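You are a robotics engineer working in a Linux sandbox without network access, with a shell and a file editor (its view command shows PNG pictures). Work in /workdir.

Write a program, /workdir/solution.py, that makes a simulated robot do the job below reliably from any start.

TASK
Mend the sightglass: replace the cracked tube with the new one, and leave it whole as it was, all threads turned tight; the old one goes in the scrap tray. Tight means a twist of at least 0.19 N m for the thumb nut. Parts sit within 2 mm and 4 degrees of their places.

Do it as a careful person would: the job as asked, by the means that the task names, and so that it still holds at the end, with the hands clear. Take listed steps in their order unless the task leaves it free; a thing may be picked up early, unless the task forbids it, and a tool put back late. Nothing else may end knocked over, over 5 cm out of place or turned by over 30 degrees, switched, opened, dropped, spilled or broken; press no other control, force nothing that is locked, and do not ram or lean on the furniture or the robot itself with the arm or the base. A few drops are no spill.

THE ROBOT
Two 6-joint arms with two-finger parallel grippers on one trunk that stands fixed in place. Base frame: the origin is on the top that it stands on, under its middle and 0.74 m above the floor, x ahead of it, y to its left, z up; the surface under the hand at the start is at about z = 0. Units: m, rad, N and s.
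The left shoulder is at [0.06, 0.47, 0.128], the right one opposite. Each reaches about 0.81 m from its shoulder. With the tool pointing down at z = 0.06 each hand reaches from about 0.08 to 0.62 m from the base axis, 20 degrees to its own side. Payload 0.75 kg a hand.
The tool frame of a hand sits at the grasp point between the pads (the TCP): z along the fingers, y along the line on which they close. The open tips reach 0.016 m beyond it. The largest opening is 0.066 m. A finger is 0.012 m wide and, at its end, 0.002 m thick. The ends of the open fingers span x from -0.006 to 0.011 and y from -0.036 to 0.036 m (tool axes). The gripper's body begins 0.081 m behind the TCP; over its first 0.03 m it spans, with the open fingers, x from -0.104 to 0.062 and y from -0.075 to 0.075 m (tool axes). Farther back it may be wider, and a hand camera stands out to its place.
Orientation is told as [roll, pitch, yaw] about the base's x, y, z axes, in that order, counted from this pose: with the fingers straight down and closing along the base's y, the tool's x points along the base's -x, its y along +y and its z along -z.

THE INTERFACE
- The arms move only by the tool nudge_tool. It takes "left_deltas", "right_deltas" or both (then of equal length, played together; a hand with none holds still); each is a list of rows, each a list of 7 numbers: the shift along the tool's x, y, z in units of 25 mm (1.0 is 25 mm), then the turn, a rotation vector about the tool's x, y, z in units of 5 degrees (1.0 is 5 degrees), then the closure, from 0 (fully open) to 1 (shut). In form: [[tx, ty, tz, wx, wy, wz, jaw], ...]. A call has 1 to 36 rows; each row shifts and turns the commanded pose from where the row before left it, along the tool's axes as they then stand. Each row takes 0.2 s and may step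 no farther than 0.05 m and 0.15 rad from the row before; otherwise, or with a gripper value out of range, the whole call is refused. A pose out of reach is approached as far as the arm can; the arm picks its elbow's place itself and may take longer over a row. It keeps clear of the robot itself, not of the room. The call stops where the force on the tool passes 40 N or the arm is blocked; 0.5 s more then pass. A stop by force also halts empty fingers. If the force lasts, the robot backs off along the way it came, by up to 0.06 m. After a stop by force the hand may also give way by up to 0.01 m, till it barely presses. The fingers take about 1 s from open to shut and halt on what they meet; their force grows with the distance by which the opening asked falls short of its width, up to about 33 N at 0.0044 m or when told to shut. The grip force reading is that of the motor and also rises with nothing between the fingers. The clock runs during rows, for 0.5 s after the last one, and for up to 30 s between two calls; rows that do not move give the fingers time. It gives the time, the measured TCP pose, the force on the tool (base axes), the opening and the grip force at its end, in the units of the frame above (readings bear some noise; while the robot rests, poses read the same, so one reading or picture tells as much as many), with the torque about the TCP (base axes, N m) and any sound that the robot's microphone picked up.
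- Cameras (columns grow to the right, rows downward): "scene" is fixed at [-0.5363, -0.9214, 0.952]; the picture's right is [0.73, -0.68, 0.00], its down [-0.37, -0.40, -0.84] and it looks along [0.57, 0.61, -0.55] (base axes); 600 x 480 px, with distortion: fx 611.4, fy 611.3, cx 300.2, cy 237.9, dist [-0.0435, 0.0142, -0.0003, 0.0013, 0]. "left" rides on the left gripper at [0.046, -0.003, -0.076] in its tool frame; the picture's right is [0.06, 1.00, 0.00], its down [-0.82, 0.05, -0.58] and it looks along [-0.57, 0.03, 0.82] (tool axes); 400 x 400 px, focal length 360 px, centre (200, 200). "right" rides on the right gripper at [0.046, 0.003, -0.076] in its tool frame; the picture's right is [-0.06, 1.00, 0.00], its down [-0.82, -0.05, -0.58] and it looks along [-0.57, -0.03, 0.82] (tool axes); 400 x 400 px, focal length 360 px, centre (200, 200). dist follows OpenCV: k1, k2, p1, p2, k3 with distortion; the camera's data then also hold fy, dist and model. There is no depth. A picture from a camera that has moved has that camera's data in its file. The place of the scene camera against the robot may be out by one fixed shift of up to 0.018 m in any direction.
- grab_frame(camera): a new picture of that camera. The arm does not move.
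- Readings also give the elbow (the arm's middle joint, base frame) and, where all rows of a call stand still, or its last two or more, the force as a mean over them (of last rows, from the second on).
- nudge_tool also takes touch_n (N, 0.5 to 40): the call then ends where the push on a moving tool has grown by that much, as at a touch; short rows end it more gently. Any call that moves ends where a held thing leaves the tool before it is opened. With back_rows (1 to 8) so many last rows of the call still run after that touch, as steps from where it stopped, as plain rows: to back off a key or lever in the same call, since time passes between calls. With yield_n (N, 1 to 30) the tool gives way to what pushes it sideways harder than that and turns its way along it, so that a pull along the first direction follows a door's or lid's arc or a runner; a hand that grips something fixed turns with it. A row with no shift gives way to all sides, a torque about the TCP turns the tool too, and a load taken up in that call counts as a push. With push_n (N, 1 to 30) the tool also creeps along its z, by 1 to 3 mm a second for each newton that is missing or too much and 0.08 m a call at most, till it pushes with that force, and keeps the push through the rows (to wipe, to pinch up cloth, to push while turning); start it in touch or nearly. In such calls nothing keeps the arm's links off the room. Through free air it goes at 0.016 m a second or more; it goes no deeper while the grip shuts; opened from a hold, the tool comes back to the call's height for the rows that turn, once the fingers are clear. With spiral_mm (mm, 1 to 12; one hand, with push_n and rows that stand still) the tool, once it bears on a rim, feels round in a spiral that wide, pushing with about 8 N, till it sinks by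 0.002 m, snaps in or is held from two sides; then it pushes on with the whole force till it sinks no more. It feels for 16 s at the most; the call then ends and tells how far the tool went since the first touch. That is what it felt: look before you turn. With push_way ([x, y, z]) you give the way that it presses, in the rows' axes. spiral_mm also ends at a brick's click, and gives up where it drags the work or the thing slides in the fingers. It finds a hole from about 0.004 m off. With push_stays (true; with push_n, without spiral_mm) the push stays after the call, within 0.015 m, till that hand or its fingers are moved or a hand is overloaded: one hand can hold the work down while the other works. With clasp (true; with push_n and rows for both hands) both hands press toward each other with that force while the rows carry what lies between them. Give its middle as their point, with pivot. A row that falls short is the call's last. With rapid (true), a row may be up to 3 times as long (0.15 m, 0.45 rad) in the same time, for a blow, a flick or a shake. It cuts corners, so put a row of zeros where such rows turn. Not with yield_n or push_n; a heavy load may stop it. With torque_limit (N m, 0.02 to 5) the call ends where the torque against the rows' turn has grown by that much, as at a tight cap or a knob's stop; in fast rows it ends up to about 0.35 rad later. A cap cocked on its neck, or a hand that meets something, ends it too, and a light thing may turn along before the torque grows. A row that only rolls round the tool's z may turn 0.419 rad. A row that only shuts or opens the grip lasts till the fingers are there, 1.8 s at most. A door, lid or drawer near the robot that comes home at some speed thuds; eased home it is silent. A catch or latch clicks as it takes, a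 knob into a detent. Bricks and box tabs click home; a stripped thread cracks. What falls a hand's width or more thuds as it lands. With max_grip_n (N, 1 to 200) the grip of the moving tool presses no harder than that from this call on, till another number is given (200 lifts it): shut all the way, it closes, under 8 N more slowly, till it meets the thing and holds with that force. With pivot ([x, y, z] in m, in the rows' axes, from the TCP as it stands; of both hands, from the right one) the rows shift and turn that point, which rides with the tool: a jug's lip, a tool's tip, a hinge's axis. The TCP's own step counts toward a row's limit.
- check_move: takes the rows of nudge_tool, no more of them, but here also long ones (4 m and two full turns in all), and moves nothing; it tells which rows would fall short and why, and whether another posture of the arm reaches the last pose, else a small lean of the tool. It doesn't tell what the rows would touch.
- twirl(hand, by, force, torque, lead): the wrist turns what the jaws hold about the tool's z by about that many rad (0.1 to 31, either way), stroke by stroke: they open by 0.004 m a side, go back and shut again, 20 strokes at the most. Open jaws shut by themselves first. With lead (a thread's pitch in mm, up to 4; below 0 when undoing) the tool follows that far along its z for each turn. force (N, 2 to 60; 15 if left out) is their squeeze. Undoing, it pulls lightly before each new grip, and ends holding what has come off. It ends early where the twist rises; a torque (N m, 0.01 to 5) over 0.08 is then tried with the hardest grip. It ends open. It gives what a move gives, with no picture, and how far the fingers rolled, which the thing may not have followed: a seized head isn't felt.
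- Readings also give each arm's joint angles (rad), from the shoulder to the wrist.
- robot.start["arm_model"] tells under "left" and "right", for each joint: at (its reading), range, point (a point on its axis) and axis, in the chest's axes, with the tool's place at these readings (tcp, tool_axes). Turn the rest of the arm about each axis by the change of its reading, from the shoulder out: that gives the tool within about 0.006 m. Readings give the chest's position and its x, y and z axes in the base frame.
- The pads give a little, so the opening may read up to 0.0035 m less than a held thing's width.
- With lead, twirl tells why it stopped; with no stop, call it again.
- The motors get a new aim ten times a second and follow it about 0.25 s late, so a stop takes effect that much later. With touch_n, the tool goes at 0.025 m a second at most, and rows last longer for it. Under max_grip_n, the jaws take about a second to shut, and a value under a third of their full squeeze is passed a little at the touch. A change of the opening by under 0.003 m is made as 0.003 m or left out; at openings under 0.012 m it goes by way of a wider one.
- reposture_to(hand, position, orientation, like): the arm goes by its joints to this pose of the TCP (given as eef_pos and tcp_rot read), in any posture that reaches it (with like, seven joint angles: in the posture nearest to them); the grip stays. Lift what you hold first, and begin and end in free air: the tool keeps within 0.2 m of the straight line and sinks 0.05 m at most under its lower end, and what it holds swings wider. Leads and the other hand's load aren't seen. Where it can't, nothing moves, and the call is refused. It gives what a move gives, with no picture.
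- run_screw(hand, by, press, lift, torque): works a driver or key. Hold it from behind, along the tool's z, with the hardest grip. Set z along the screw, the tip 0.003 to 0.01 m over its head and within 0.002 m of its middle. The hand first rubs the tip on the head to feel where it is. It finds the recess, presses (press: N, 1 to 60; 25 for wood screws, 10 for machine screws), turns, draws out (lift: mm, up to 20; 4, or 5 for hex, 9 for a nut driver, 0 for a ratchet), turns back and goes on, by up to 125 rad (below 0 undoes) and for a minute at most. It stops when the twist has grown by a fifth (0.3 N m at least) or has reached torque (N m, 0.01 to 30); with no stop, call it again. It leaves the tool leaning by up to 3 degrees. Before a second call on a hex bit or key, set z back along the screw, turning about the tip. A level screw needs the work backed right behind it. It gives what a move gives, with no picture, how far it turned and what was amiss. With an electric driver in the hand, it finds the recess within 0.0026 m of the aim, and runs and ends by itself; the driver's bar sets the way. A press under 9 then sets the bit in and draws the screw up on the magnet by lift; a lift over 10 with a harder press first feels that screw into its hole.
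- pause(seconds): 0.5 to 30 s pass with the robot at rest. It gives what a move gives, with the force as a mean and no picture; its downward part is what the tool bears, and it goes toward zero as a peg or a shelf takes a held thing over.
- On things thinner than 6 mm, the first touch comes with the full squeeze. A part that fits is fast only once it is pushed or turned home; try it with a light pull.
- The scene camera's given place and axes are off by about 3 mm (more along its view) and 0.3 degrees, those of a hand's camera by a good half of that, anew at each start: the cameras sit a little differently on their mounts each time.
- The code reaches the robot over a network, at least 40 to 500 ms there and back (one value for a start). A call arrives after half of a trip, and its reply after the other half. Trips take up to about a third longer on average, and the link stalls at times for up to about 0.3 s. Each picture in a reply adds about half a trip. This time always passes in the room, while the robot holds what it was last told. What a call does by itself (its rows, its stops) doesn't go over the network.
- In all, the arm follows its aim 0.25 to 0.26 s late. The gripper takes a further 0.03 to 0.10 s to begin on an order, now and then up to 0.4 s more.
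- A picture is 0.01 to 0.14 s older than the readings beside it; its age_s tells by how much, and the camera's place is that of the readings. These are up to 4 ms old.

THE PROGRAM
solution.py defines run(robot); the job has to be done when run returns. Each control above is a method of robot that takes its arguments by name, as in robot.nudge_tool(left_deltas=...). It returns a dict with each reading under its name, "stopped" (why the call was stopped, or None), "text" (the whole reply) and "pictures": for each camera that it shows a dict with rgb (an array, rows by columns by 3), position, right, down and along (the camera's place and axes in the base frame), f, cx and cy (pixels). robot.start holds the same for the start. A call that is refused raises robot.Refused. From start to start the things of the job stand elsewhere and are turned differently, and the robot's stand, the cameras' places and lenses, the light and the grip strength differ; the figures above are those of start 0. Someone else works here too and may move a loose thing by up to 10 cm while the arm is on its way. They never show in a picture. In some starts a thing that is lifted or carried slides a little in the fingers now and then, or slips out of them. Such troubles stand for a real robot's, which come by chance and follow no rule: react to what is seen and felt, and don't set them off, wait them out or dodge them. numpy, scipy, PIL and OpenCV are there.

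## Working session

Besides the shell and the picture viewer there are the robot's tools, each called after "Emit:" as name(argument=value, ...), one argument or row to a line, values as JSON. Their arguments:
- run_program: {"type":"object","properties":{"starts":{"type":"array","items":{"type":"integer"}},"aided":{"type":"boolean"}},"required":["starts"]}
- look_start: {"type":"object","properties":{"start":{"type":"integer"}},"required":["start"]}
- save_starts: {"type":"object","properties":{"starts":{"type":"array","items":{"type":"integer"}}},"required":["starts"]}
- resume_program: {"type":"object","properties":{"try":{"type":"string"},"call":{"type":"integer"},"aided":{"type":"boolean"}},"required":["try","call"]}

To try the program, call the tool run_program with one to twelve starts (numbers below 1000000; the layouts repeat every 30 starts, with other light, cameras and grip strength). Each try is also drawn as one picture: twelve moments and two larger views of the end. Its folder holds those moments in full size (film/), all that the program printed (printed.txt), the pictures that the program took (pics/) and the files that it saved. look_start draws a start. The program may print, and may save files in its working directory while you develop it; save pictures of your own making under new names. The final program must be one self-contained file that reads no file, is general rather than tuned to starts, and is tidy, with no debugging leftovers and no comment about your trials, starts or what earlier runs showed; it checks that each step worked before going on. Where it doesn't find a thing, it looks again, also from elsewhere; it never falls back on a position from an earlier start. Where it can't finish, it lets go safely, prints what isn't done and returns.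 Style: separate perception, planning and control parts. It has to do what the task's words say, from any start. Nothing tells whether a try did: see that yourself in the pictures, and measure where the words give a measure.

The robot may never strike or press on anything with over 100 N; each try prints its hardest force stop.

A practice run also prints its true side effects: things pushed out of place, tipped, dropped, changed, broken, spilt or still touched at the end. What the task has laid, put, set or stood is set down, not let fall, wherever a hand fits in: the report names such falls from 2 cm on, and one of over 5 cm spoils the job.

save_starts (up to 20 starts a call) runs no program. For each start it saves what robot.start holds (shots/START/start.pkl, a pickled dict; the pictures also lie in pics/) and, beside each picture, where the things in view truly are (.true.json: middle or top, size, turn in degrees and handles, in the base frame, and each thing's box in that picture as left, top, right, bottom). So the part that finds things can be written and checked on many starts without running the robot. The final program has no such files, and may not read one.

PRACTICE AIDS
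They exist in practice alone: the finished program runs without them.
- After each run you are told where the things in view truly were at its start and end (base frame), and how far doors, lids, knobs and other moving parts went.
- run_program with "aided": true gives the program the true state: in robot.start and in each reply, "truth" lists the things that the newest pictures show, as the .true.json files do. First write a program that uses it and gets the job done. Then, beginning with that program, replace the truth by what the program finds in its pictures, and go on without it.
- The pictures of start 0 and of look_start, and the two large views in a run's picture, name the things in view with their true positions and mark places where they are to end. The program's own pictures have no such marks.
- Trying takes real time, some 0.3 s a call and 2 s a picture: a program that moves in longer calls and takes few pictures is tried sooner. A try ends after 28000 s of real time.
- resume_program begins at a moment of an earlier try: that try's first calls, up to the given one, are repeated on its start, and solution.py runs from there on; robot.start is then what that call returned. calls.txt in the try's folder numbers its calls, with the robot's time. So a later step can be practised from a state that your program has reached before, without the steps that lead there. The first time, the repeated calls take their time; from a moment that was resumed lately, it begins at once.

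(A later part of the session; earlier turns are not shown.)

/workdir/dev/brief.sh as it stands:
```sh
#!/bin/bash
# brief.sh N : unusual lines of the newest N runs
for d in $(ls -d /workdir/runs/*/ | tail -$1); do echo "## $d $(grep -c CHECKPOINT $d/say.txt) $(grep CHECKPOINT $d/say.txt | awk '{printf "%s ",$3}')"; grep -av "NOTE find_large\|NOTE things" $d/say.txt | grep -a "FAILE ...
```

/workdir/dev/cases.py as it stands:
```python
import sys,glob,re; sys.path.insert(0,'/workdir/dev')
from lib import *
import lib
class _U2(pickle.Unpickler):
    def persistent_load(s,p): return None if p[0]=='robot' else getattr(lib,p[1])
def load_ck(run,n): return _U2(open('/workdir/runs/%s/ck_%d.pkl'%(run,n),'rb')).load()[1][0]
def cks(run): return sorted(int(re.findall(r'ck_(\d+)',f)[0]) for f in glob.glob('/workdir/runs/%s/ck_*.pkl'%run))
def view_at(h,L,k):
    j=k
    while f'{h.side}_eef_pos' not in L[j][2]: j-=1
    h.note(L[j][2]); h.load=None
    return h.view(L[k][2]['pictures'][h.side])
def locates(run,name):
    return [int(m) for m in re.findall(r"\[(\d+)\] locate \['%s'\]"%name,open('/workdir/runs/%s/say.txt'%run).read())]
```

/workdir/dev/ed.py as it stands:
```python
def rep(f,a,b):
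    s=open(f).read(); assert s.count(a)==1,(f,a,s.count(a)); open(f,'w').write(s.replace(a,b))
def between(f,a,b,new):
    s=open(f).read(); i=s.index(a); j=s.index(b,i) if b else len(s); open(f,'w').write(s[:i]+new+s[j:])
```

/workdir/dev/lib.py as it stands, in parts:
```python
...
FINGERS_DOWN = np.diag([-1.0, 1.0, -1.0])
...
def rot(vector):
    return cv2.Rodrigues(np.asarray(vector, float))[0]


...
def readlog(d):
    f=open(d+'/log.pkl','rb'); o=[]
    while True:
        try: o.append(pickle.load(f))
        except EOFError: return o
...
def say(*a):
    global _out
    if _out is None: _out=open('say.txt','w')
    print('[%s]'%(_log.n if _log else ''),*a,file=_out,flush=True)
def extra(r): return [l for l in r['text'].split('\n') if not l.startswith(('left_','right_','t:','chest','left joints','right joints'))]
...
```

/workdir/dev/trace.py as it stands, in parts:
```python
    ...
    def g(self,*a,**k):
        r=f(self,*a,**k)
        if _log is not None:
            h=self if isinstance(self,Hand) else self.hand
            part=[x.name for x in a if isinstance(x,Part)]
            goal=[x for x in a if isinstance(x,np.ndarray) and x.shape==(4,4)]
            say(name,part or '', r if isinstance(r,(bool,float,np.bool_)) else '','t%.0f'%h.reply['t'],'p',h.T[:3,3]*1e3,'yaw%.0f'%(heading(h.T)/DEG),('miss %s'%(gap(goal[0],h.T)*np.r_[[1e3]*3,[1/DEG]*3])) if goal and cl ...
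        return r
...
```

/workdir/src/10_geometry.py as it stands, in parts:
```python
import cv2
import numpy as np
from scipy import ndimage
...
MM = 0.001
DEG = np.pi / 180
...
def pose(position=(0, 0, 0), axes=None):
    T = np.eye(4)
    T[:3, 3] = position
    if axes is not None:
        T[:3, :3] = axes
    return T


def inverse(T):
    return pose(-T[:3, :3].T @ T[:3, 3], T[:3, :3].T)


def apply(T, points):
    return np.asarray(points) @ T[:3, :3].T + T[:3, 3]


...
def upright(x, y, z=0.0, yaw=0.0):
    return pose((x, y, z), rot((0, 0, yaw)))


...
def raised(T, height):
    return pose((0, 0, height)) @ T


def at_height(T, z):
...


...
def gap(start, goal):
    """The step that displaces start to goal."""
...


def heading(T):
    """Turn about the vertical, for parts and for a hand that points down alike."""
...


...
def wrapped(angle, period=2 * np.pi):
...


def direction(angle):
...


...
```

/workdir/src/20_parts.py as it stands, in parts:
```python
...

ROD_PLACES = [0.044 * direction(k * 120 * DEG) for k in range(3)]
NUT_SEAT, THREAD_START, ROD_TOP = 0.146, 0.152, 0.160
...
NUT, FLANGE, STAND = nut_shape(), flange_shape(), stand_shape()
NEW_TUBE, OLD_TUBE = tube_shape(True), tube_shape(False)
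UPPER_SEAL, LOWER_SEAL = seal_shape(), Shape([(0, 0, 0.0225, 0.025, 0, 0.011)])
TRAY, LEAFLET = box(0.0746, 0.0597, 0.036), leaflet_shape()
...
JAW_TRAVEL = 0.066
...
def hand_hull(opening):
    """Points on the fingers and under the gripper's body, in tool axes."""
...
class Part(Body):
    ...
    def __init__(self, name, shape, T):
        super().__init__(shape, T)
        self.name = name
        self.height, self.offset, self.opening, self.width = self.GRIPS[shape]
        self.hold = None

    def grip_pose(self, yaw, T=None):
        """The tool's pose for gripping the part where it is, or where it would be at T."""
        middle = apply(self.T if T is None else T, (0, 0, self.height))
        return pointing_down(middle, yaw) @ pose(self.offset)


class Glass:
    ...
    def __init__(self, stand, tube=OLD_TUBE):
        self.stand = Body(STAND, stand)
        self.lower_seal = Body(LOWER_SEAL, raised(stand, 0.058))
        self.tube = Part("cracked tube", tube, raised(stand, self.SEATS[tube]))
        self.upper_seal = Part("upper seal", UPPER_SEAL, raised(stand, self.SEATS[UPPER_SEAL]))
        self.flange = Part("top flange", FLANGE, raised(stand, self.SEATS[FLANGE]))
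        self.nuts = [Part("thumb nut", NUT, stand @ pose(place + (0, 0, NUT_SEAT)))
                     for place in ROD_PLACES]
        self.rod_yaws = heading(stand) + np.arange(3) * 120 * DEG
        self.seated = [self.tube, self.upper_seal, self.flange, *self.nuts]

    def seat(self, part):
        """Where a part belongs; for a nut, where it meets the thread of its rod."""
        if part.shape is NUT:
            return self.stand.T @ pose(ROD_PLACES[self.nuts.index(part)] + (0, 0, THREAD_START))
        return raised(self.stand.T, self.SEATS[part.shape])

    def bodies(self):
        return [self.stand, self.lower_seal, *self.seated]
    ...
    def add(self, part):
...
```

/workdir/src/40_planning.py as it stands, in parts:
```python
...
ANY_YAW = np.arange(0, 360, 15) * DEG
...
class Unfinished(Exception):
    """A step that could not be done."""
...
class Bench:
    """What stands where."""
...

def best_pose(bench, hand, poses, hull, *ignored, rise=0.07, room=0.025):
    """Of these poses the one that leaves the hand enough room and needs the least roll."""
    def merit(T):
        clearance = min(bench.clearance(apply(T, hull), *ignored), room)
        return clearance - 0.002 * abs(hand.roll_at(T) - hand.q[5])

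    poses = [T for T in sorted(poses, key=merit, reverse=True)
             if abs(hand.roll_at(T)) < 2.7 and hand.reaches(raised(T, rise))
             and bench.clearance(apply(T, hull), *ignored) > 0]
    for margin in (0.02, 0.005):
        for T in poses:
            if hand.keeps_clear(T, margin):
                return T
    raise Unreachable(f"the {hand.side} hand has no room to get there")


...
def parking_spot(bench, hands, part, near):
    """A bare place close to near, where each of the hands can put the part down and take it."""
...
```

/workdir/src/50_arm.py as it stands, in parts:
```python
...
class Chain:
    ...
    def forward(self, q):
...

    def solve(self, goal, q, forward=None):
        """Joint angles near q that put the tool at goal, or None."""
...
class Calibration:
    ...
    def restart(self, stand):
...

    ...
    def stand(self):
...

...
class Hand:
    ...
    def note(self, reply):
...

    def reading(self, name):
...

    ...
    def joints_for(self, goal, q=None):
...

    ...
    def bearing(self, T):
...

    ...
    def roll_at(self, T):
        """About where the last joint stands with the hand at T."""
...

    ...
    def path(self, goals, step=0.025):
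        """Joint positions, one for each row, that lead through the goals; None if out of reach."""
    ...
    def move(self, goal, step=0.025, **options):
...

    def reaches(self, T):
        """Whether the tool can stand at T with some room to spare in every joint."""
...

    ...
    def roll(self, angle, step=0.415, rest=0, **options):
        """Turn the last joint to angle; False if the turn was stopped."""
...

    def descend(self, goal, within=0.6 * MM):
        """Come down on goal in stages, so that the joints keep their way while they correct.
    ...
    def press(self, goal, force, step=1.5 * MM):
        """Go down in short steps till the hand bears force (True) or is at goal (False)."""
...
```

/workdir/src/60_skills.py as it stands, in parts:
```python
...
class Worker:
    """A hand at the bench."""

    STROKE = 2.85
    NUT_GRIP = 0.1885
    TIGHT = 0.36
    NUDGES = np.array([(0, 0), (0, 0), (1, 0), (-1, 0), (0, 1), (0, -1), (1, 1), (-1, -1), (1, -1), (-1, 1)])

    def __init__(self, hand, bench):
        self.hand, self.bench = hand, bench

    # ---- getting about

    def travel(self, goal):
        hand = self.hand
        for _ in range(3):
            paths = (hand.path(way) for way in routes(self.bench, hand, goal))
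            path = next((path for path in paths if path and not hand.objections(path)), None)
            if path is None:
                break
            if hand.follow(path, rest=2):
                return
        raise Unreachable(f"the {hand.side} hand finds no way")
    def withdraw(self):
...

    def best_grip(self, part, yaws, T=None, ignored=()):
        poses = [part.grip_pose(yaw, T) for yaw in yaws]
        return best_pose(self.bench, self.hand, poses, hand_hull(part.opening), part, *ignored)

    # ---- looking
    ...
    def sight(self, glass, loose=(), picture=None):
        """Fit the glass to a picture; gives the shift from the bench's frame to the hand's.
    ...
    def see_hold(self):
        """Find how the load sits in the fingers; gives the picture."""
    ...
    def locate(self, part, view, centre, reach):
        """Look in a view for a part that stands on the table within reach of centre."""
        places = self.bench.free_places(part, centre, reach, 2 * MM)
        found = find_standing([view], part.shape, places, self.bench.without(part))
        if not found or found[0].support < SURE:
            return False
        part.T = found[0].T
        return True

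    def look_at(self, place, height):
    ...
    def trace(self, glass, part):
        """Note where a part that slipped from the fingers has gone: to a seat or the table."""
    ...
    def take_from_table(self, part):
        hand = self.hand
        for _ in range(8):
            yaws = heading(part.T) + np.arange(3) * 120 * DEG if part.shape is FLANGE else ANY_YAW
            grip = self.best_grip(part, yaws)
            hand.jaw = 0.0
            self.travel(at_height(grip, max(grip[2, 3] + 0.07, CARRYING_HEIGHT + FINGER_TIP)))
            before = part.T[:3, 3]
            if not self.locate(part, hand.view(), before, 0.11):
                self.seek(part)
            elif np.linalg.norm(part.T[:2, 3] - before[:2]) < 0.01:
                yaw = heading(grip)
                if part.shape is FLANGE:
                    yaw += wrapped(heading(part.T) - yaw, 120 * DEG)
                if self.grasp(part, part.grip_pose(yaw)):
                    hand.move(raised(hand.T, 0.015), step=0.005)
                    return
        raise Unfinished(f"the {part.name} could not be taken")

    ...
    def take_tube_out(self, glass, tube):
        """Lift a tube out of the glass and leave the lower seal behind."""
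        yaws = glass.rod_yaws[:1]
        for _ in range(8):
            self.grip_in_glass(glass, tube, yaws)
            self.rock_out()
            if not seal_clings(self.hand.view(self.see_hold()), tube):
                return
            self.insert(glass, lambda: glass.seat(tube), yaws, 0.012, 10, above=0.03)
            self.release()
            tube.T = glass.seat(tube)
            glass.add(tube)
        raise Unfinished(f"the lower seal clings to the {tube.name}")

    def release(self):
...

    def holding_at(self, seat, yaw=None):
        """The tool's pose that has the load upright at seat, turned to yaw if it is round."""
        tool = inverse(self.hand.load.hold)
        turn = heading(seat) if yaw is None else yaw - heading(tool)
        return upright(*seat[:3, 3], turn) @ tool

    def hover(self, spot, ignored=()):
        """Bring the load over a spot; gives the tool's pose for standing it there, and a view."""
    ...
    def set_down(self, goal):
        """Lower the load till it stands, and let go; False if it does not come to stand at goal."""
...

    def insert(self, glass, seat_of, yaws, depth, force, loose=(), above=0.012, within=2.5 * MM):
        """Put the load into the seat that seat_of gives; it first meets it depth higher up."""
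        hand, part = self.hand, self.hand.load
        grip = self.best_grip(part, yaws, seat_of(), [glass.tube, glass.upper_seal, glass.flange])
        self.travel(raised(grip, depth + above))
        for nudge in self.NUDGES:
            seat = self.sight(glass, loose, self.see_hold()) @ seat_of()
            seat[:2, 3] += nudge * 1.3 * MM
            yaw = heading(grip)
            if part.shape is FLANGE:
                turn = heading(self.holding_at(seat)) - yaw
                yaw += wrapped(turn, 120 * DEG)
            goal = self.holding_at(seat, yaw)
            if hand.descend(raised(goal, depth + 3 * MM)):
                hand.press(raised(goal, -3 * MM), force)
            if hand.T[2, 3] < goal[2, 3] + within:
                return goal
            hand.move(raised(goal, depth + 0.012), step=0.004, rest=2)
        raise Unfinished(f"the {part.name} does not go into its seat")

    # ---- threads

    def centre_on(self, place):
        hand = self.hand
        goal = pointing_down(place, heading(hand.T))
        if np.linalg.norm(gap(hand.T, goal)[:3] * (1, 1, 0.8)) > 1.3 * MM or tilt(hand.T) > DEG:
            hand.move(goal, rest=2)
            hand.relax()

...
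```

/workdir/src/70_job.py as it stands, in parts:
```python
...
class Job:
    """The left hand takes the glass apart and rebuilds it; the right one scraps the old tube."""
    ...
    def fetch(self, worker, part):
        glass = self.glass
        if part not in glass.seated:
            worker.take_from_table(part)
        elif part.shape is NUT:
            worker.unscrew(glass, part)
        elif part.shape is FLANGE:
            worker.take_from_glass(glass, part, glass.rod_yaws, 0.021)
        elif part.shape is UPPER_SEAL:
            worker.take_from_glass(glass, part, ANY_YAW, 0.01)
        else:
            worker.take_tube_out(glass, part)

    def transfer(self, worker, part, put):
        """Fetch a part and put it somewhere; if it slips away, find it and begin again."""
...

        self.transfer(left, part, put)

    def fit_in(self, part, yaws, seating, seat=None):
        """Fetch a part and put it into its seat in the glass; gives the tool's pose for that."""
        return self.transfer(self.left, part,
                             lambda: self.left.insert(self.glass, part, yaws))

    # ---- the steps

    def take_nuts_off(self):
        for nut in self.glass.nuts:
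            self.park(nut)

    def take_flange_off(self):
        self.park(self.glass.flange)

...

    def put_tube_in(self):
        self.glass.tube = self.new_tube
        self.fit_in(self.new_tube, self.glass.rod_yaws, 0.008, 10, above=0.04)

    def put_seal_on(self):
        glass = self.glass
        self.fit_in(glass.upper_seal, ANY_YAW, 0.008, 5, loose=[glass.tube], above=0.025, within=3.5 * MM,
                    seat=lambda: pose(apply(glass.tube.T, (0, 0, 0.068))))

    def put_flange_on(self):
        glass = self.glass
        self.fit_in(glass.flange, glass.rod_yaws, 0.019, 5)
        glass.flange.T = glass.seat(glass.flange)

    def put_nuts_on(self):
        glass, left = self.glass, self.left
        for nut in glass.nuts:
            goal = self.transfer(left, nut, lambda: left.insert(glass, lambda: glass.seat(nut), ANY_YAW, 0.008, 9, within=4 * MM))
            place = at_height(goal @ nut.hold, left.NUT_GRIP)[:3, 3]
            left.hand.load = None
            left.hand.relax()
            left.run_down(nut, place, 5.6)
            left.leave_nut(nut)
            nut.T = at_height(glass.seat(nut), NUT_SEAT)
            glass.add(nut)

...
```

```bash
cd /workdir; python3 - <<'E'
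import sys,re; sys.path.insert(0,'dev')
from ed import *
f='src/20_parts.py'
rep(f,'''        self.hold = None

    def grip_pose''','''        self.hold = None

    def same_turn(self, T):
        """The heading of the hand for holding the part at T just as it last held it."""
        return heading(T @ inverse(self.hold))

    def grip_pose''')
rep(f,'''        return raised(self.stand.T, self.SEATS[part.shape])

    def bodies''','''        if part.shape is UPPER_SEAL:
            return pose(apply(self.tube.T, (0, 0, self.SEATS[UPPER_SEAL] - self.SEATS[NEW_TUBE])))
        return raised(self.stand.T, self.SEATS[part.shape])

    def bodies''')
rep(f,'''ROD_PLACES = [0.044 * direction(k * 120 * DEG) for k in range(3)]''','''THIRDS = np.arange(3) * 120 * DEG
ROD_PLACES = [0.044 * direction(angle) for angle in THIRDS]''')
rep(f,'''heading(stand) + np.arange(3) * 120 * DEG''','''heading(stand) + THIRDS''')
f='src/40_planning.py'
rep(f,'''def best_pose(bench, hand, poses, hull, *ignored, rise=0.07, room=0.025):
    """Of these poses the one that leaves the hand enough room and needs the least roll."""
    def merit(T):
        clearance = min(bench.clearance(apply(T, hull), *ignored), room)
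        return clearance - 0.002 * abs(hand.roll_at(T) - hand.q[5])
''','''def best_pose(bench, hand, poses, hull, *ignored, rise=0.07, liked=None):
    """The pose that leaves the hand enough room and is nearest the liked or present heading."""
    def merit(T):
        turn = hand.roll_at(T) - hand.q[5] if liked is None else wrapped(heading(T) - liked)
        return min(bench.clearance(apply(T, hull), *ignored), 0.025) - 0.002 * abs(turn)
''')
f='src/60_skills.py'
rep(f,'''        return best_pose(self.bench, self.hand, poses, hand_hull(part.opening), part, *ignored)
''','''        known = part.shape is FLANGE and part.hold is not None
        return best_pose(self.bench, self.hand, poses, hand_hull(part.opening), part, *ignored,
                         liked=part.same_turn(part.T if T is None else T) if known else None)
''')
rep(f,'''        part.T = found[0].T
        return True
''','''        turn = heading(part.T) - heading(found[0].T)
        part.T = found[0].T @ upright(0, 0, 0, turn - wrapped(turn, THIRDS[1]))
        return True
''')
rep(f,'''heading(part.T) + np.arange(3) * 120 * DEG if''','''heading(part.T) + THIRDS if''')
rep(f,'''wrapped(heading(part.T) - yaw, 120 * DEG)''','''wrapped(heading(part.T) - yaw, THIRDS[1])''')
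rep(f,'''            self.insert(glass, lambda: glass.seat(tube), yaws, 0.012, 10, above=0.03)
''','''            self.insert(glass, yaws)
''')
between(f,'    def insert','    # ---- threads','''    def insert(self, glass, yaws):
        """Put the load into its seat in the glass; gives the tool's pose for that."""
        hand, part = self.hand, self.hand.load
        depth, above, force, within = self.SEATINGS[part.shape]
        loose = [glass.tube] if part.shape is UPPER_SEAL else []
        grip = self.best_grip(part, yaws, glass.seat(part), [glass.tube, glass.upper_seal, glass.flange])
        self.travel(raised(grip, depth + above))
        for nudge in self.NUDGES:
            seat = self.sight(glass, loose, self.see_hold()) @ glass.seat(part)
            seat[:2, 3] += nudge * 1.3 * MM
            yaw = heading(grip)
            if part.shape is FLANGE:
                yaw += wrapped(part.same_turn(seat) - yaw, THIRDS[1])
            goal = self.holding_at(seat, yaw)
            if hand.descend(raised(goal, depth + 3 * MM)):
                hand.press(raised(goal, -3 * MM), force)
            if hand.T[2, 3] < goal[2, 3] + within:
                return goal
            hand.move(raised(goal, depth + 0.012), step=0.004, rest=2)
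        raise Unfinished(f"the {part.name} does not go into its seat")

''')
rep(f,'''    NUDGES = np.array([(0, 0), (0, 0), (1, 0), (-1, 0), (0, 1), (0, -1), (1, 1), (-1, -1), (1, -1), (-1, 1)])
''','''    NUDGES = np.array([(0, 0), (0, 0), (1, 0), (-1, 0), (0, 1), (0, -1),
                       (1, 1), (-1, -1), (1, -1), (-1, 1)])

    # How deep a part sinks into its seat, how far above that the hand stops to look,
    # the force that presses the part home, and how near home it then has to be.
    SEATINGS = {OLD_TUBE: (0.012, 0.030, 10, 0.0025), NEW_TUBE: (0.008, 0.040, 10, 0.0025),
                UPPER_SEAL: (0.008, 0.025, 5, 0.0035), FLANGE: (0.019, 0.012, 5, 0.0025),
                NUT: (0.008, 0.012, 9, 0.004)}
''')
rep(f,'''    def holding_at(self, seat, yaw=None):
        """The tool's pose that has the load upright at seat, turned to yaw if it is round."""
        tool = inverse(self.hand.load.hold)
        turn = heading(seat) if yaw is None else yaw - heading(tool)
        return upright(*seat[:3, 3], turn) @ tool
''','''    def holding_at(self, seat, yaw):
        """The tool's pose, turned to yaw, that has the load upright at seat."""
        tool = inverse(self.hand.load.hold)
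        return upright(*seat[:3, 3], yaw - heading(tool)) @ tool
''')
f='src/70_job.py'
between(f,'    def fit_in','    # ---- the steps','''    def fit_in(self, part, yaws):
        """Put a part into its seat in the glass and let go of it."""
        self.transfer(self.left, part, lambda: self.left.insert(self.glass, yaws))
        self.left.release()
        self.glass.add(part)

''')
between(f,'    def put_tube_in','            place = at_height(goal @ nut.hold','''    def put_tube_in(self):
        self.glass.tube = self.new_tube
        self.fit_in(self.new_tube, self.glass.rod_yaws)

    def put_seal_on(self):
        self.fit_in(self.glass.upper_seal, ANY_YAW)

    def put_flange_on(self):
        glass = self.glass
        self.fit_in(glass.flange, glass.rod_yaws)
        glass.flange.T = glass.seat(glass.flange)

    def put_nuts_on(self):
        glass, left = self.glass, self.left
        for nut in glass.nuts:
            goal = self.transfer(left, nut, lambda: left.insert(glass, ANY_YAW))
''')
open(f,'a').write('''
    # ---- giving up

    def let_go(self):
        """Stand what the hands still hold on the table, and take the hands away."""
        for worker in (self.left, self.right):
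            hand = worker.hand
            with suppress(Unfinished, Dropped, self.robot.Refused):
                if hand.load:
                    spot = parking_spot(self.bench, [hand], hand.load, hand.T[:3, 3])
                    worker.set_down(worker.hover(spot)[0])
                elif hand.jaw == 1:
                    hand.grip(JAW_TRAVEL / 2)
                worker.withdraw()


def run(robot):
    job = Job(robot)
    steps = job.steps()
    try:
        while steps:
            steps[0]()
            steps.pop(0)
        print("The sight glass is mended and the cracked tube is in the scrap tray.")
    except (Unfinished, robot.Refused) as reason:
        print(f"Stopped: {reason}.")
        print("Not done:", ", ".join(step.__name__.replace("_", " ") for step in steps))
        job.let_go()
''')
rep('src/10_geometry.py','import cv2\n','from contextlib import suppress\n\nimport cv2\n')
open('dev/trace.py','a').write('''
_fh=find_hold
def find_hold(view,part):
    T=_fh(view,part); g=gap(part.hold,T)*np.r_[[1e3]*3,[1/DEG]*3]
    say('  hold',part.name,g,'NOTE slid' if abs(g[:3]).max()>4 or abs(g[3:5]).max()>3 else ''); return T
_fl=find_large
def find_large(views,shape,*a):
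    b=_fl(views,shape,*a); say('  large',shape is TRAY,b and (round(b.support,2),b.T[:2,3],round(heading(b.T)/DEG)),'' if b and b.support>.55 else 'NOTE weak'); return b
_sc=seal_clings
def seal_clings(view,tube):
    c=_sc(view,tube)
    if c: say('NOTE cling')
    return c
_tr=Worker.trace
def _trace(self,glass,part):
    say('NOTE dropped',part.name,(self.hand.T@part.hold)[:3,3]*1e3,[(t['centre'],t['tilt']) for t in _log.truth or [] if t['name'][-4:]==part.name[-4:]]); _tr(self,glass,part); say('NOTE traced',part.T[:3,3]*1e3,part in glass.seated)
Worker.trace=_trace
_ro=Bench.rule_out
def _rule(self,spot): say('  ruled out',spot[:2,3]); _ro(self,spot)
Bench.rule_out=_rule
_sk=Worker.seek
def _seek(self,part):
    b=part.T[:3,3]; _sk(self,part); say('NOTE' if np.linalg.norm(b-part.T[:3,3])>.02 else '','seek',part.name,b*1e3,part.T[:3,3]*1e3)
Worker.seek=_seek
_ft=Worker.feels_tight
def _feels(self):
    r=_ft(self); say('   felt',r,self.hand.reading('ft_torque')[2]); return r
Worker.feels_tight=_feels
''')
E
cat > dev/verdict.py <<'E'
import sys; sys.path.insert(0,'/workdir/dev')
from cases import *
for d in sorted(glob.glob('/workdir/runs/*/'))[-int(sys.argv[1]):]:
    print(d.split('/')[-2], os.listdir(d) if len(sys.argv)>2 else '')
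E
python3 dev/verdict.py 1 x; cat runs/045_start108/printed.txt | head; echo "def run(robot): drive(robot)" > /tmp/r.py; ./build.sh dev/trace.py /tmp/r.py
```

```text
045_start108 ['ck_355.pkl', 'film', 'ck_632.pkl', 'say.txt', 'ck_262.pkl', 'ck_854.pkl', 'ck_798.pkl', 'ck_229.pkl', 'calls.txt', 'solution.py', 'ck_417.pkl', 'ck_19.pkl', 'ck_462.pkl', 'ck_318.pkl', 'ck_190.pkl', 'printed.txt', 'ck_34.pkl', 'pics', 'log.pkl', 'fits', 'film.png']
```

Emit:
run_program(
  starts=[120,121,123,124,125,126,127,128,129,130],
  aided=true,
)

```text
start 120: the program ran to its end; ended at 1371 s after 791 calls; force stops 0; side effects: none; picture: runs/046_start120/film.png
truly, at the start (base frame, m): rubber seal middle [0.22, 0.11, 0.063], turned -90.0 degrees; new tube middle [0.271, 0.253, 0.038], turned 127.0 degrees; top flange middle [0.22, 0.11, 0.152], turned -90.0 degrees; thumb nut middle [0.264, 0.11, 0.164], turned -90.0 degrees; thumb nut middle [0.198, 0.148, 0.164], turned -90.0 degrees; thumb nut middle [0.198, 0.072, 0.164], turned -90.0 degrees; cracked tube middle [0.22, 0.11, 0.099], turned -90.0 degrees; scrap tray top [0.143, -0.185, 0.004], turned -78.0 degrees; leaflet middle [0.513, 0.299, 0.133], turned -92.0 degrees
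truly, at the end (base frame, m): rubber seal middle [0.221, 0.11, 0.063], turned -87.0 degrees; new tube middle [0.22, 0.11, 0.099], turned 128.0 degrees; rubber seal middle [0.22, 0.11, 0.134], turned -135.0 degrees; top flange middle [0.22, 0.11, 0.152], turned -90.0 degrees; thumb nut middle [0.264, 0.11, 0.164], turned -58.0 degrees; thumb nut middle [0.198, 0.148, 0.164], turned -13.0 degrees; thumb nut middle [0.198, 0.072, 0.164], turned -43.0 degrees; cracked tube middle [0.143, -0.185, 0.042], turned 2.0 degrees; scrap tray top [0.143, -0.185, 0.004], turned -78.0 degrees; leaflet middle [0.513, 0.299, 0.133], turned -92.0 degrees; scrap tray middle [0.143, -0.185, 0.02], turned -78.0 degrees

start 121: the program ran to its end; ended at 1488 s after 838 calls; force stops 0; side effects: none; picture: runs/046_start121/film.png
truly, at the start (base frame, m): rubber seal middle [0.22, 0.11, 0.063], turned -90.0 degrees; new tube middle [0.276, 0.314, 0.038], turned -121.0 degrees; top flange middle [0.22, 0.11, 0.152], turned -90.0 degrees; thumb nut middle [0.264, 0.11, 0.164], turned -90.0 degrees; thumb nut middle [0.198, 0.148, 0.164], turned -90.0 degrees; thumb nut middle [0.198, 0.072, 0.164], turned -90.0 degrees; cracked tube middle [0.22, 0.11, 0.099], turned -90.0 degrees; leaflet middle [0.488, 0.256, 0.133], turned -89.0 degrees; scrap tray middle [0.287, -0.086, 0.02], turned -70.0 degrees
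truly, at the end (base frame, m): rubber seal middle [0.22, 0.11, 0.063], turned -91.0 degrees; new tube middle [0.219, 0.109, 0.099], turned -151.0 degrees; rubber seal middle [0.219, 0.11, 0.134], turned -120.0 degrees; top flange middle [0.22, 0.11, 0.152], turned -90.0 degrees; thumb nut middle [0.264, 0.11, 0.164], turned -58.0 degrees; thumb nut middle [0.198, 0.148, 0.164], turned -20.0 degrees; thumb nut middle [0.198, 0.072, 0.164], turned -41.0 degrees; cracked tube middle [0.285, -0.082, 0.042], turned -45.0 degrees; leaflet middle [0.488, 0.256, 0.133], turned -89.0 degrees

start 123: the program ran to its end; ended at 1327 s after 839 calls; force stops 0; side effects: none; picture: runs/046_start123/film.png
truly, at the start (base frame, m): rubber seal middle [0.17, 0.11, 0.063], turned -90.0 degrees; new tube middle [0.051, 0.316, 0.038], turned 94.0 degrees; top flange middle [0.17, 0.11, 0.152], turned -90.0 degrees; thumb nut middle [0.214, 0.11, 0.164], turned -90.0 degrees; thumb nut middle [0.148, 0.148, 0.164], turned -90.0 degrees; thumb nut middle [0.148, 0.072, 0.164], turned -90.0 degrees; cracked tube middle [0.17, 0.11, 0.099], turned -90.0 degrees; scrap tray top [0.336, -0.1, 0.004], turned -111.0 degrees; leaflet middle [0.422, 0.431, 0.133], turned -75.0 degrees
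truly, at the end (base frame, m): rubber seal middle [0.17, 0.111, 0.063], turned -88.0 degrees; new tube middle [0.17, 0.111, 0.099], turned 65.0 degrees; rubber seal middle [0.17, 0.111, 0.134], turned -122.0 degrees; top flange middle [0.17, 0.11, 0.152], turned -91.0 degrees; thumb nut middle [0.214, 0.11, 0.164], turned -51.0 degrees; thumb nut middle [0.148, 0.148, 0.164], turned -16.0 degrees; thumb nut middle [0.148, 0.072, 0.164], turned -16.0 degrees; cracked tube middle [0.337, -0.104, 0.042], turned -13.0 degrees; scrap tray top [0.336, -0.1, 0.004], turned -111.0 degrees; leaflet middle [0.422, 0.431, 0.133], turned -75.0 degrees

start 124: the program ran to its end; ended at 1267 s after 783 calls; force stops 0; side effects: none; picture: runs/046_start124/film.png
truly, at the start (base frame, m): rubber seal middle [0.17, 0.11, 0.063], turned -90.0 degrees; new tube middle [0.033, 0.313, 0.038], turned 145.0 degrees; top flange middle [0.17, 0.11, 0.152], turned -90.0 degrees; thumb nut middle [0.214, 0.11, 0.164], turned -90.0 degrees; thumb nut middle [0.148, 0.148, 0.164], turned -90.0 degrees; thumb nut middle [0.148, 0.072, 0.164], turned -90.0 degrees; cracked tube middle [0.17, 0.11, 0.099], turned -90.0 degrees; scrap tray top [0.26, -0.135, 0.004], turned -85.0 degrees; leaflet middle [0.424, 0.314, 0.133], turned -77.0 degrees
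truly, at the end (base frame, m): rubber seal middle [0.17, 0.109, 0.063], turned -87.0 degrees; new tube middle [0.17, 0.109, 0.099], turned 130.0 degrees; rubber seal middle [0.17, 0.108, 0.134], turned -177.0 degrees; top flange middle [0.169, 0.109, 0.153], turned -90.0 degrees; thumb nut middle [0.214, 0.11, 0.164], turned 156.0 degrees; thumb nut middle [0.148, 0.148, 0.164], turned -53.0 degrees; thumb nut middle [0.148, 0.072, 0.164], turned 160.0 degrees; cracked tube middle [0.392, 0.007, 0.038], turned -89.0 degrees; scrap tray top [0.26, -0.135, 0.004], turned -85.0 degrees; scrap tray middle [0.26, -0.135, 0.02], turned -85.0 degrees; leaflet middle [0.424, 0.314, 0.133], turned -77.0 degrees; can bell middle [-0.101, 0.087, 0.015], turned -75.0 degrees

start 125: the program ran to its end; ended at 1486 s after 828 calls; force stops 0; side effects: none; picture: runs/046_start125/film.png
truly, at the start (base frame, m): new tube middle [0.015, 0.102, 0.038], turned 33.0 degrees; top flange middle [0.17, 0.11, 0.152], turned -90.0 degrees; thumb nut middle [0.214, 0.11, 0.164], turned -90.0 degrees; thumb nut middle [0.148, 0.148, 0.164], turned -90.0 degrees; thumb nut middle [0.148, 0.072, 0.164], turned -90.0 degrees; cracked tube middle [0.17, 0.11, 0.099], turned -90.0 degrees; scrap tray top [0.198, -0.226, 0.004], turned -66.0 degrees; leaflet middle [0.453, 0.317, 0.133], turned -81.0 degrees; scrap tray middle [0.198, -0.226, 0.02], turned -66.0 degrees
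truly, at the end (base frame, m): new tube middle [0.17, 0.11, 0.099], turned 48.0 degrees; top flange middle [0.17, 0.109, 0.152], turned -90.0 degrees; thumb nut middle [0.214, 0.11, 0.164], turned -77.0 degrees; thumb nut middle [0.148, 0.148, 0.164], turned -77.0 degrees; thumb nut middle [0.148, 0.072, 0.164], turned -43.0 degrees; cracked tube middle [0.196, -0.228, 0.042], turned -16.0 degrees; scrap tray top [0.198, -0.226, 0.004], turned -66.0 degrees; leaflet middle [0.453, 0.317, 0.133], turned -81.0 degrees; scrap tray middle [0.198, -0.226, 0.02], turned -66.0 degrees

start 126: the program ran to its end; ended at 1374 s after 779 calls; force stops 0; side effects: sg tube old is still touched; picture: runs/046_start126/film.png
truly, at the start (base frame, m): new tube middle [0.13, 0.277, 0.038], turned -169.0 degrees; top flange middle [0.12, 0.11, 0.152], turned -90.0 degrees; thumb nut middle [0.164, 0.11, 0.164], turned -90.0 degrees; thumb nut middle [0.098, 0.148, 0.164], turned -90.0 degrees; thumb nut middle [0.098, 0.072, 0.164], turned -90.0 degrees; cracked tube middle [0.12, 0.11, 0.099], turned -90.0 degrees; scrap tray top [0.013, -0.22, 0.004], turned -106.0 degrees; leaflet middle [0.433, 0.25, 0.133], turned -88.0 degrees
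truly, at the end (base frame, m): rubber seal middle [0.12, 0.111, 0.063], turned -89.0 degrees; new tube middle [0.12, 0.111, 0.099], turned 177.0 degrees; rubber seal middle [0.119, 0.111, 0.134], turned -152.0 degrees; top flange middle [0.12, 0.111, 0.152], turned -90.0 degrees; thumb nut middle [0.164, 0.11, 0.164], turned -46.0 degrees; thumb nut middle [0.098, 0.148, 0.164], turned -87.0 degrees; thumb nut middle [0.098, 0.072, 0.164], turned -24.0 degrees; cracked tube middle [0.11, -0.052, 0.051], turned -89.0 degrees; scrap tray top [0.013, -0.22, 0.004], turned -106.0 degrees; scrap tray middle [0.013, -0.22, 0.02], turned -106.0 degrees; can bell middle [-0.15, 0.09, 0.015], turned -77.0 degrees; leaflet middle [0.433, 0.25, 0.133], turned -88.0 degrees

start 127: the program ran to its end; ended at 1431 s after 848 calls; force stops 0; side effects: none; picture: runs/046_start127/film.png
truly, at the start (base frame, m): rubber seal middle [0.17, 0.11, 0.063], turned -90.0 degrees; new tube middle [0.082, 0.327, 0.038], turned -100.0 degrees; top flange middle [0.17, 0.11, 0.152], turned -90.0 degrees; thumb nut middle [0.214, 0.11, 0.164], turned -90.0 degrees; thumb nut middle [0.148, 0.148, 0.164], turned -90.0 degrees; thumb nut middle [0.148, 0.072, 0.164], turned -90.0 degrees; cracked tube middle [0.17, 0.11, 0.099], turned -90.0 degrees; scrap tray top [0.293, -0.226, 0.004], turned -91.0 degrees; leaflet middle [0.477, 0.177, 0.133], turned -80.0 degrees; scrap tray middle [0.293, -0.226, 0.02], turned -91.0 degrees
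truly, at the end (base frame, m): rubber seal middle [0.17, 0.11, 0.063], turned -90.0 degrees; new tube middle [0.17, 0.109, 0.099], turned -144.0 degrees; rubber seal middle [0.17, 0.109, 0.134], turned -76.0 degrees; top flange middle [0.169, 0.11, 0.152], turned -91.0 degrees; thumb nut middle [0.214, 0.11, 0.164], turned -65.0 degrees; thumb nut middle [0.148, 0.148, 0.164], turned -35.0 degrees; thumb nut middle [0.148, 0.072, 0.164], turned -54.0 degrees; cracked tube middle [0.293, -0.231, 0.042], turned -30.0 degrees; scrap tray middle [0.293, -0.226, 0.02], turned -91.0 degrees

start 128: the program ran to its end; ended at 1525 s after 805 calls; force stops 0; side effects: none; picture: runs/046_start128/film.png
truly, at the start (base frame, m): rubber seal middle [0.17, 0.11, 0.063], turned -90.0 degrees; new tube middle [0.337, 0.201, 0.038], turned -148.0 degrees; top flange middle [0.17, 0.11, 0.152], turned -90.0 degrees; thumb nut middle [0.214, 0.11, 0.164], turned -90.0 degrees; thumb nut middle [0.148, 0.148, 0.164], turned -90.0 degrees; thumb nut middle [0.148, 0.072, 0.164], turned -90.0 degrees; cracked tube middle [0.17, 0.11, 0.099], turned -90.0 degrees; scrap tray top [0.267, -0.105, 0.004], turned -116.0 degrees; leaflet middle [0.509, 0.208, 0.133], turned -91.0 degrees
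truly, at the end (base frame, m): rubber seal middle [0.17, 0.109, 0.063], turned -89.0 degrees; new tube middle [0.17, 0.11, 0.099], turned -164.0 degrees; top flange middle [0.169, 0.109, 0.152], turned -90.0 degrees; thumb nut middle [0.214, 0.11, 0.164], turned -49.0 degrees; thumb nut middle [0.148, 0.148, 0.164], turned -46.0 degrees; thumb nut middle [0.148, 0.072, 0.164], turned -18.0 degrees; cracked tube middle [0.268, -0.102, 0.042], turned -14.0 degrees; scrap tray top [0.267, -0.105, 0.004], turned -116.0 degrees

start 129: the program ran to its end; ended at 1370 s after 816 calls; force stops 0; side effects: none; picture: runs/046_start129/film.png
truly, at the start (base frame, m): rubber seal middle [0.17, 0.11, 0.063], turned -90.0 degrees; new tube middle [0.264, 0.258, 0.038], turned 98.0 degrees; top flange middle [0.17, 0.11, 0.152], turned -90.0 degrees; thumb nut middle [0.214, 0.11, 0.164], turned -90.0 degrees; thumb nut middle [0.148, 0.148, 0.164], turned -90.0 degrees; thumb nut middle [0.148, 0.072, 0.164], turned -90.0 degrees; cracked tube middle [0.17, 0.11, 0.099], turned -90.0 degrees; scrap tray top [0.294, -0.101, 0.004], turned -118.0 degrees; leaflet middle [0.437, 0.353, 0.133], turned -95.0 degrees
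truly, at the end (base frame, m): rubber seal middle [0.17, 0.109, 0.063], turned -90.0 degrees; new tube middle [0.169, 0.109, 0.099], turned 52.0 degrees; rubber seal middle [0.169, 0.11, 0.134], turned 180.0 degrees; top flange middle [0.169, 0.11, 0.152], turned -90.0 degrees; thumb nut middle [0.214, 0.11, 0.164], turned -39.0 degrees; thumb nut middle [0.148, 0.148, 0.164], turned -56.0 degrees; thumb nut middle [0.148, 0.072, 0.164], turned -39.0 degrees; cracked tube middle [0.296, -0.097, 0.042], turned -14.0 degrees; scrap tray top [0.294, -0.101, 0.004], turned -118.0 degrees; leaflet middle [0.437, 0.353, 0.133], turned -95.0 degrees

start 130: the program ran to its end; ended at 575 s after 296 calls; force stops 0; side effects: sg tube old is still touched; picture: runs/046_start130/film.png
truly, at the start (base frame, m): new tube middle [0.166, 0.23, 0.038], turned 153.0 degrees; top flange middle [0.17, 0.06, 0.152], turned -90.0 degrees; thumb nut middle [0.214, 0.06, 0.164], turned -90.0 degrees; thumb nut middle [0.148, 0.098, 0.164], turned -90.0 degrees; thumb nut middle [0.148, 0.022, 0.164], turned -90.0 degrees; cracked tube middle [0.17, 0.06, 0.099], turned -90.0 degrees; scrap tray top [0.083, -0.248, 0.004], turned -77.0 degrees; leaflet middle [0.398, 0.253, 0.133], turned -95.0 degrees; scrap tray middle [0.083, -0.248, 0.02], turned -77.0 degrees
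truly, at the end (base frame, m): rubber seal middle [0.171, 0.061, 0.063], turned -89.0 degrees; new tube middle [0.166, 0.23, 0.038], turned 153.0 degrees; rubber seal middle [-0.076, 0.284, 0.006], turned -134.0 degrees; top flange middle [-0.076, 0.154, 0.017], turned -90.0 degrees; thumb nut middle [0.073, 0.213, 0.018], turned -22.0 degrees; thumb nut middle [0.004, 0.242, 0.018], turned -16.0 degrees; thumb nut middle [0.235, 0.301, 0.018], turned 29.0 degrees; cracked tube middle [0.172, 0.06, 0.145], turned -89.0 degrees; scrap tray top [0.083, -0.248, 0.004], turned -77.0 degrees; leaflet middle [0.398, 0.253, 0.133], turned -95.0 degrees; can bell middle [-0.1, 0.04, 0.015], turned -77.0 degrees; scrap tray middle [0.083, -0.248, 0.02], turned -77.0 degrees
```

```bash
cd /workdir; dev/brief.sh 10 200 8
```

```text
## /workdir/runs/046_start120/ 12 19 34 179 216 251 306 341 374 409 575 737 791 
## /workdir/runs/046_start121/ 12 19 34 206 245 280 329 367 404 447 613 785 838 
[30]   large True (np.float64(0.53), array([ 0.29, -0.08]), 110) NOTE weak
## /workdir/runs/046_start123/ 12 19 34 195 233 273 322 361 396 438 596 780 839 
[303]   hold cracked tube [-4.2  -0.02  0.95  0.04 -2.67 -0.  ] NOTE slid
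## /workdir/runs/046_start124/ 11 19 34 187 227 260 305 338 377 417 587 762 
[30]   large True (np.float64(0.53), array([ 0.26, -0.14]), 95) NOTE weak
[783] FAILED Unreachable('the right hand has no room to get there') best_pose:874 < best_grip:1315 < take_from_table:1441 < fetch:1758 < transfer:1772 < scrap_tube:1884 < drive:2036
## /workdir/runs/046_start125/ 12 19 54 206 247 280 330 365 401 440 599 774 828 
[34] locate ['new tube'] False t67 p [112.23 317.42 219.7 ] yaw-60  w65.9 Fz-1 Tz-0.04 TRUE [0.015, 0.102] foot 0.0 tilt 0
[38] locate ['new tube'] False t72 p [112.07 198.84 219.67] yaw-60  w65.9 Fz-2 Tz-0.01 TRUE [0.015, 0.102] foot 0.0 tilt 0
[42] locate ['new tube'] False t76 p [ 30.47 326.31 220.56] yaw-90  w65.9 Fz1 Tz-0.05 TRUE [0.015, 0.102] foot 0.0 tilt 0
[46] locate ['new tube'] False t81 p [ 82.09 408.23 220.32] yaw-30  w65.9 Fz1 Tz-0.07 TRUE [0.015, 0.102] foot 0.0 tilt 0
[50] locate ['new tube'] False t86 p [193.38 252.19 219.31] yaw0  w65.9 Fz-1 Tz-0.02 TRUE [0.015, 0.102] foot 0.0 tilt 0
[54] NOTE seek new tube [150. 250.   0.] [ 10.85 101.14   0.17]
## /workdir/runs/046_start126/ 11 19 34 188 223 265 316 354 386 426 586 747 
[764]   large True (np.float64(0.51), array([ 0.02, -0.22]), 78) NOTE weak
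[779] FAILED Unreachable('the right hand has no room to get there') best_pose:874 < best_grip:1315 < hover:1533 < put_in_tray:1865 < transfer:1773 < scrap_tube:1884 < drive:2036
## /workdir/runs/046_start127/ 12 19 34 191 230 265 314 366 397 441 613 789 848 
[453] grasp ['thumb nut'] False t777 p [210.02 290.87  88.35] yaw15  w36.0 Fz-7 Tz0.02 TRUE [0.181, 0.35] foot 0.0 tilt 0
## /workdir/runs/046_start128/ 12 19 34 198 236 270 321 352 391 429 589 753 805 
[785]   hold cracked tube [ 2.96  0.03 10.82 -0.09  2.57 -0.  ] NOTE slid
## /workdir/runs/046_start129/ 12 19 34 178 220 257 314 350 384 426 592 762 816 
## /workdir/runs/046_start130/ 5 21 36 185 226 262 
[208]   hold top flange [ 1.86  0.04  0.41 -0.15  4.17  0.1 ] NOTE slid
[296] FAILED Unfinished('there is no free place for the cracked tube') parking_spot:905 < relay_spot:1753 < put:1785 < transfer:1773 < park:1794 < take_tube_out:1816 < drive:2036
```

```bash
cd /workdir; grep -a "release\|set_down\|locate\|grasp\|FAILED\|ruled" runs/046_start124/say.txt | awk -F'[][]' '($2>290 && $2<310)||$2>760' | cut -c1-200; echo; grep -a "release\|set_down\|locate\|grasp\|FAILED\|ruled" runs/046_start126/say.txt | awk -F'[][]' '($2>290 && $2<320)||$2>745' | cut -c1-200;  echo; grep -a "release\|set_down\|locate\|grasp\|FAILED\|ruled" runs/046_start130/say.txt | awk -F'[][]' '$2>255' | cut -c1-200; python3 - <<'E'
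import sys; sys.path.insert(0,'dev')
from cases import *
for run,a,b in (('046_start124',778,784),('046_start126',772,780),('046_start130',290,297)):
    L=readlog('runs/'+run)
    for k in range(a,min(b,len(L))):
        n,_,r=L[k]; print(run,k,n,[x[:250] for x in extra(r) if x.strip()][:3] if 'text' in r else r)
E
```

```text
[305] release   t536 p [308.75   1.98 100.28] yaw0  w55.9 Fz-6 Tz-0.02 
[305] set_down  True t536 p [308.75   1.98 100.28] yaw0  w55.9 Fz-6 Tz-0.02 
[783] locate ['cracked tube'] True t1267 p [310.33  -0.5  145.99] yaw60  w65.9 Fz-5 Tz0.02 TRUE [0.392, 0.007] foot 0.0 tilt 0
[783] FAILED Unreachable('the right hand has no room to get there') best_pose:874 < best_grip:1315 < take_from_table:1441 < fetch:1758 < transfer:1772 < scrap_tube:1884 < drive:2036

[316] release   t587 p [120.17 -50.16 103.2 ] yaw-0  w56.0 Fz-6 Tz-0.02 
[316] set_down  True t587 p [120.17 -50.16 103.2 ] yaw-0  w56.0 Fz-6 Tz-0.02 
[768] locate ['cracked tube'] True t1354 p [123.03 -51.6  152.7 ] yaw0  w65.9 Fz-3 Tz0.00 TRUE [0.11, -0.051] foot 0.0 tilt 0
[778] grasp ['cracked tube'] True t1372 p [121.56 -52.4   74.87] yaw0  w42.9 Fz0 Tz-0.01 TRUE [0.11, -0.052] foot 0.0 tilt 0
[779] FAILED Unreachable('the right hand has no room to get there') best_pose:874 < best_grip:1315 < hover:1533 < put_in_tray:1865 < transfer:1773 < scrap_tube:1884 < drive:2036

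[262] release   t524 p [-57.5  283.56  56.51] yaw-76  w21.8 Fz-8 Tz-0.02 
[262] set_down  True t524 p [-57.5  283.56  56.51] yaw-76  w21.8 Fz-8 Tz-0.02 
[277] grasp ['cracked tube'] True t549 p [169.8   60.16 136.41] yaw0  w42.9 Fz-0 Tz0.00 TRUE [0.171, 0.061] foot 0.061 tilt 0
[296]   ruled out [ 0.08 -0.08]
[296]   ruled out [ 0.26 -0.05]
[296] FAILED Unfinished('there is no free place for the cracked tube') parking_spot:905 < relay_spot:1753 < put:1785 < transfer:1773 < park:1794 < take_tube_out:1816 < drive:2036
046_start124 778 nudge_tool []
046_start124 779 grab_frame ['taken']
046_start124 780 check_move ['every row is in reach']
046_start124 781 check_move ['every row is in reach']
046_start124 782 nudge_tool []
046_start124 783 grab_frame ['taken']
046_start126 772 nudge_tool []
046_start126 773 nudge_tool []
046_start126 774 nudge_tool []
046_start126 775 nudge_tool []
046_start126 776 nudge_tool []
046_start126 777 nudge_tool []
046_start126 778 nudge_tool []
046_start126 779 nudge_tool []
046_start130 290 nudge_tool []
046_start130 291 nudge_tool []
046_start130 292 nudge_tool []
046_start130 293 nudge_tool []
046_start130 294 nudge_tool []
046_start130 295 nudge_tool []
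046_start130 296 grab_frame ['taken']
```

```bash
cd /workdir; python3 - <<'E'
import sys; sys.path.insert(0,'dev')
from cases import *
job=load_ck('046_start126',747)
for w in (job.left,job.right):
    h=w.hand; print(h.side,h.chain.low,h.chain.high,h.chain.points[0])
h=job.left.hand; h.calibration.restart(np.eye(4))
for z in (0.02,0.04,0.075,0.11,0.145,0.18,0.22):
  row=[]
  for lean in (0,10,20,30):
    r=0.4
    while True:
        T=pose((0.06+r,0.47,z),rot((0,-lean*DEG,0))@FINGERS_DOWN)
        q=h.chain.solve(T,np.r_[0,0.5,1.5,0,1.2,0])
        if q is None: break
        last=q; r+=0.005
    row.append((round(r-.005,3),last.round(2)[[1,2,4]].tolist()))
  print(z,row)
E
grep -a "short" runs/046_start1*/calls.txt | head -3
```

```text
left [-3.05 -1.82  0.03 -3.05 -1.83 -3.05] [3.05 1.22 3.11 3.05 2.2  3.05] [0.06 0.47 0.08]
right [-3.05 -1.82  0.03 -3.05 -1.83 -3.05] [3.05 1.22 3.11 3.05 2.2  3.05] [ 0.06 -0.47  0.08]
0.02 [(0.595, [1.11, 0.43, 1.61]), (0.63, [1.11, 0.43, 1.43]), (0.665, [1.13, 0.43, 1.24]), (0.7, [1.18, 0.37, 1.07])]
0.04 [(0.595, [1.14, 0.29, 1.71]), (0.63, [1.14, 0.3, 1.52]), (0.665, [1.15, 0.32, 1.33]), (0.695, [1.11, 0.45, 1.06])]
0.075 [(0.585, [1.03, 0.39, 1.72]), (0.62, [1.03, 0.41, 1.53]), (0.655, [1.03, 0.43, 1.33]), (0.69, [1.06, 0.42, 1.14])]
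0.11 [(0.575, [0.97, 0.4, 1.78]), (0.61, [0.97, 0.41, 1.59]), (0.65, [1.07, 0.23, 1.49]), (0.685, [1.07, 0.29, 1.26])]
0.145 [(0.565, [0.95, 0.3, 1.88]), (0.6, [0.94, 0.34, 1.68]), (0.635, [0.92, 0.41, 1.46]), (0.675, [1.02, 0.26, 1.33])]
0.18 [(0.55, [0.88, 0.32, 1.94]), (0.585, [0.87, 0.36, 1.74]), (0.62, [0.84, 0.44, 1.51]), (0.66, [0.9, 0.37, 1.34])]
0.22 [(0.53, [0.81, 0.31, 2.02]), (0.565, [0.79, 0.37, 1.81]), (0.605, [0.84, 0.3, 1.65]), (0.64, [0.8, 0.44, 1.38])]
```

```bash
cd /workdir; grep -a "large\|fit calibrate" runs/046_start126/say.txt | tail -7 | cut -c1-200; python3 - <<'E'
import sys; sys.path.insert(0,'dev')
from cases import *
job=load_ck('046_start126',747); b=job.bench; h=job.right.hand; L=readlog('runs/046_start126'); h.note(L[779][2])
for t in b.things: print(getattr(t,'name','-'),t.T[:3,3],round(heading(t.T)/DEG))
spot=upright(0.02,-0.22,0.004,78*DEG); part=job.old_tube
for yaw in ANY_YAW[::3]:
    T=part.grip_pose(yaw,spot); print(round(yaw/DEG),round(h.roll_at(T),2),h.reaches(raised(T,.07)),round(b.clearance(apply(T,hand_hull(part.opening)),part,job.tray),3))
E
```

```text
[760]   fit calibrate b:0.80/158 cracked:0.68/27 top_fla:0.76/214 thumb_n:0.67/65 thumb_n:0.40/43 thumb_n:0.69/80 view[ 0.06  0.23  0.09 -0.06  0.04  0.16]
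[764]   fit find_large b:0.72/28 body[-1.57  2.16  0.01  0.   -0.    1.59]
[764]   fit find_large b:0.56/32 body[-2.72 -2.19 -0.    0.   -0.    1.59]
[764]   fit find_large b:0.54/34 body[ 1.07 15.13  0.07 -0.    0.   -1.93]
[764]   fit find_large b:0.21/45 body[-5.88  0.75  0.01  0.   -0.    0.89]
[764]   fit find_large b:0.25/65 body[ 1.13  0.59 -0.02  0.   -0.    1.43]
[764]   large True (np.float64(0.51), array([ 0.02, -0.22]), 78) NOTE weak
- [0. 0. 0.] 0
- [0.06 0.47 0.  ] 0
- [ 0.06 -0.47  0.  ] 0
- [0.13 0.11 0.  ] 0
- [0.13 0.11 0.06] 0
cracked tube [ 0.12 -0.05  0.  ] 0
upper seal [0.13 0.11 0.13] -45
top flange [0.13 0.11 0.14] 0
thumb nut [0.17 0.11 0.15] 0
thumb nut [0.11 0.15 0.15] 0
thumb nut [0.11 0.07 0.15] 0
- [0.44 0.25 0.  ] -88
- [ 0.02 -0.22  0.  ] 74
new tube [0.13 0.11 0.06] -14
0 -1.73 False 0.097
45 -0.94 False 0.069
90 -0.16 False 0.065
135 0.63 False 0.05
180 1.41 False 0.098
225 2.2 False 0.07
270 2.98 False 0.058
315 -2.52 False 0.043
```

```bash
cd /workdir; python3 - <<'E'
import sys; sys.path.insert(0,'dev')
from cases import *
job=load_ck('046_start126',747); b=job.bench; h=job.right.hand; L=readlog('runs/046_start126'); h.note(L[779][2])
print(h.chain.home,h.chain.axes,h.q)
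spot=upright(0.02,-0.22,0.004,78*DEG); part=job.old_tube
for yaw in ANY_YAW[::6]:
    T=raised(part.grip_pose(yaw,spot),.07); seed = np.r_[-h.bearing(T), 0.0, 1.5, 0.0, 1.64, h.roll_at(T)]
    print(seed,h.joints_for(T,seed),h.joints_for(T), h.chain.forward(seed)[:3,3])
E
```

```text
[-0.   -0.34  1.59  0.    1.9  -0.  ] [[ 0.    0.    1.  ]
 [ 0.    1.    0.  ]
 [ 0.    1.    0.  ]
 [ 0.95 -0.    0.32]
 [ 0.    1.    0.  ]
 [-0.01  0.   -1.  ]] [1.41 0.3  1.65 0.04 1.26 1.31]
[-1.73  0.    1.5   0.    1.64 -1.73] None [ 1.73 -0.31  2.16  0.    1.29  1.73] [ 0.   -0.82  0.25]
[-1.73  0.    1.5   0.    1.64 -0.16] None [ 1.73 -0.31  2.16  0.    1.29  0.16] [ 0.   -0.82  0.25]
[-1.73  0.    1.5   0.    1.64  1.41] None [ 1.73 -0.31  2.16 -0.    1.29 -1.41] [ 0.   -0.82  0.25]
[-1.73  0.    1.5   0.    1.64  2.98] None None [ 0.   -0.82  0.25]
```

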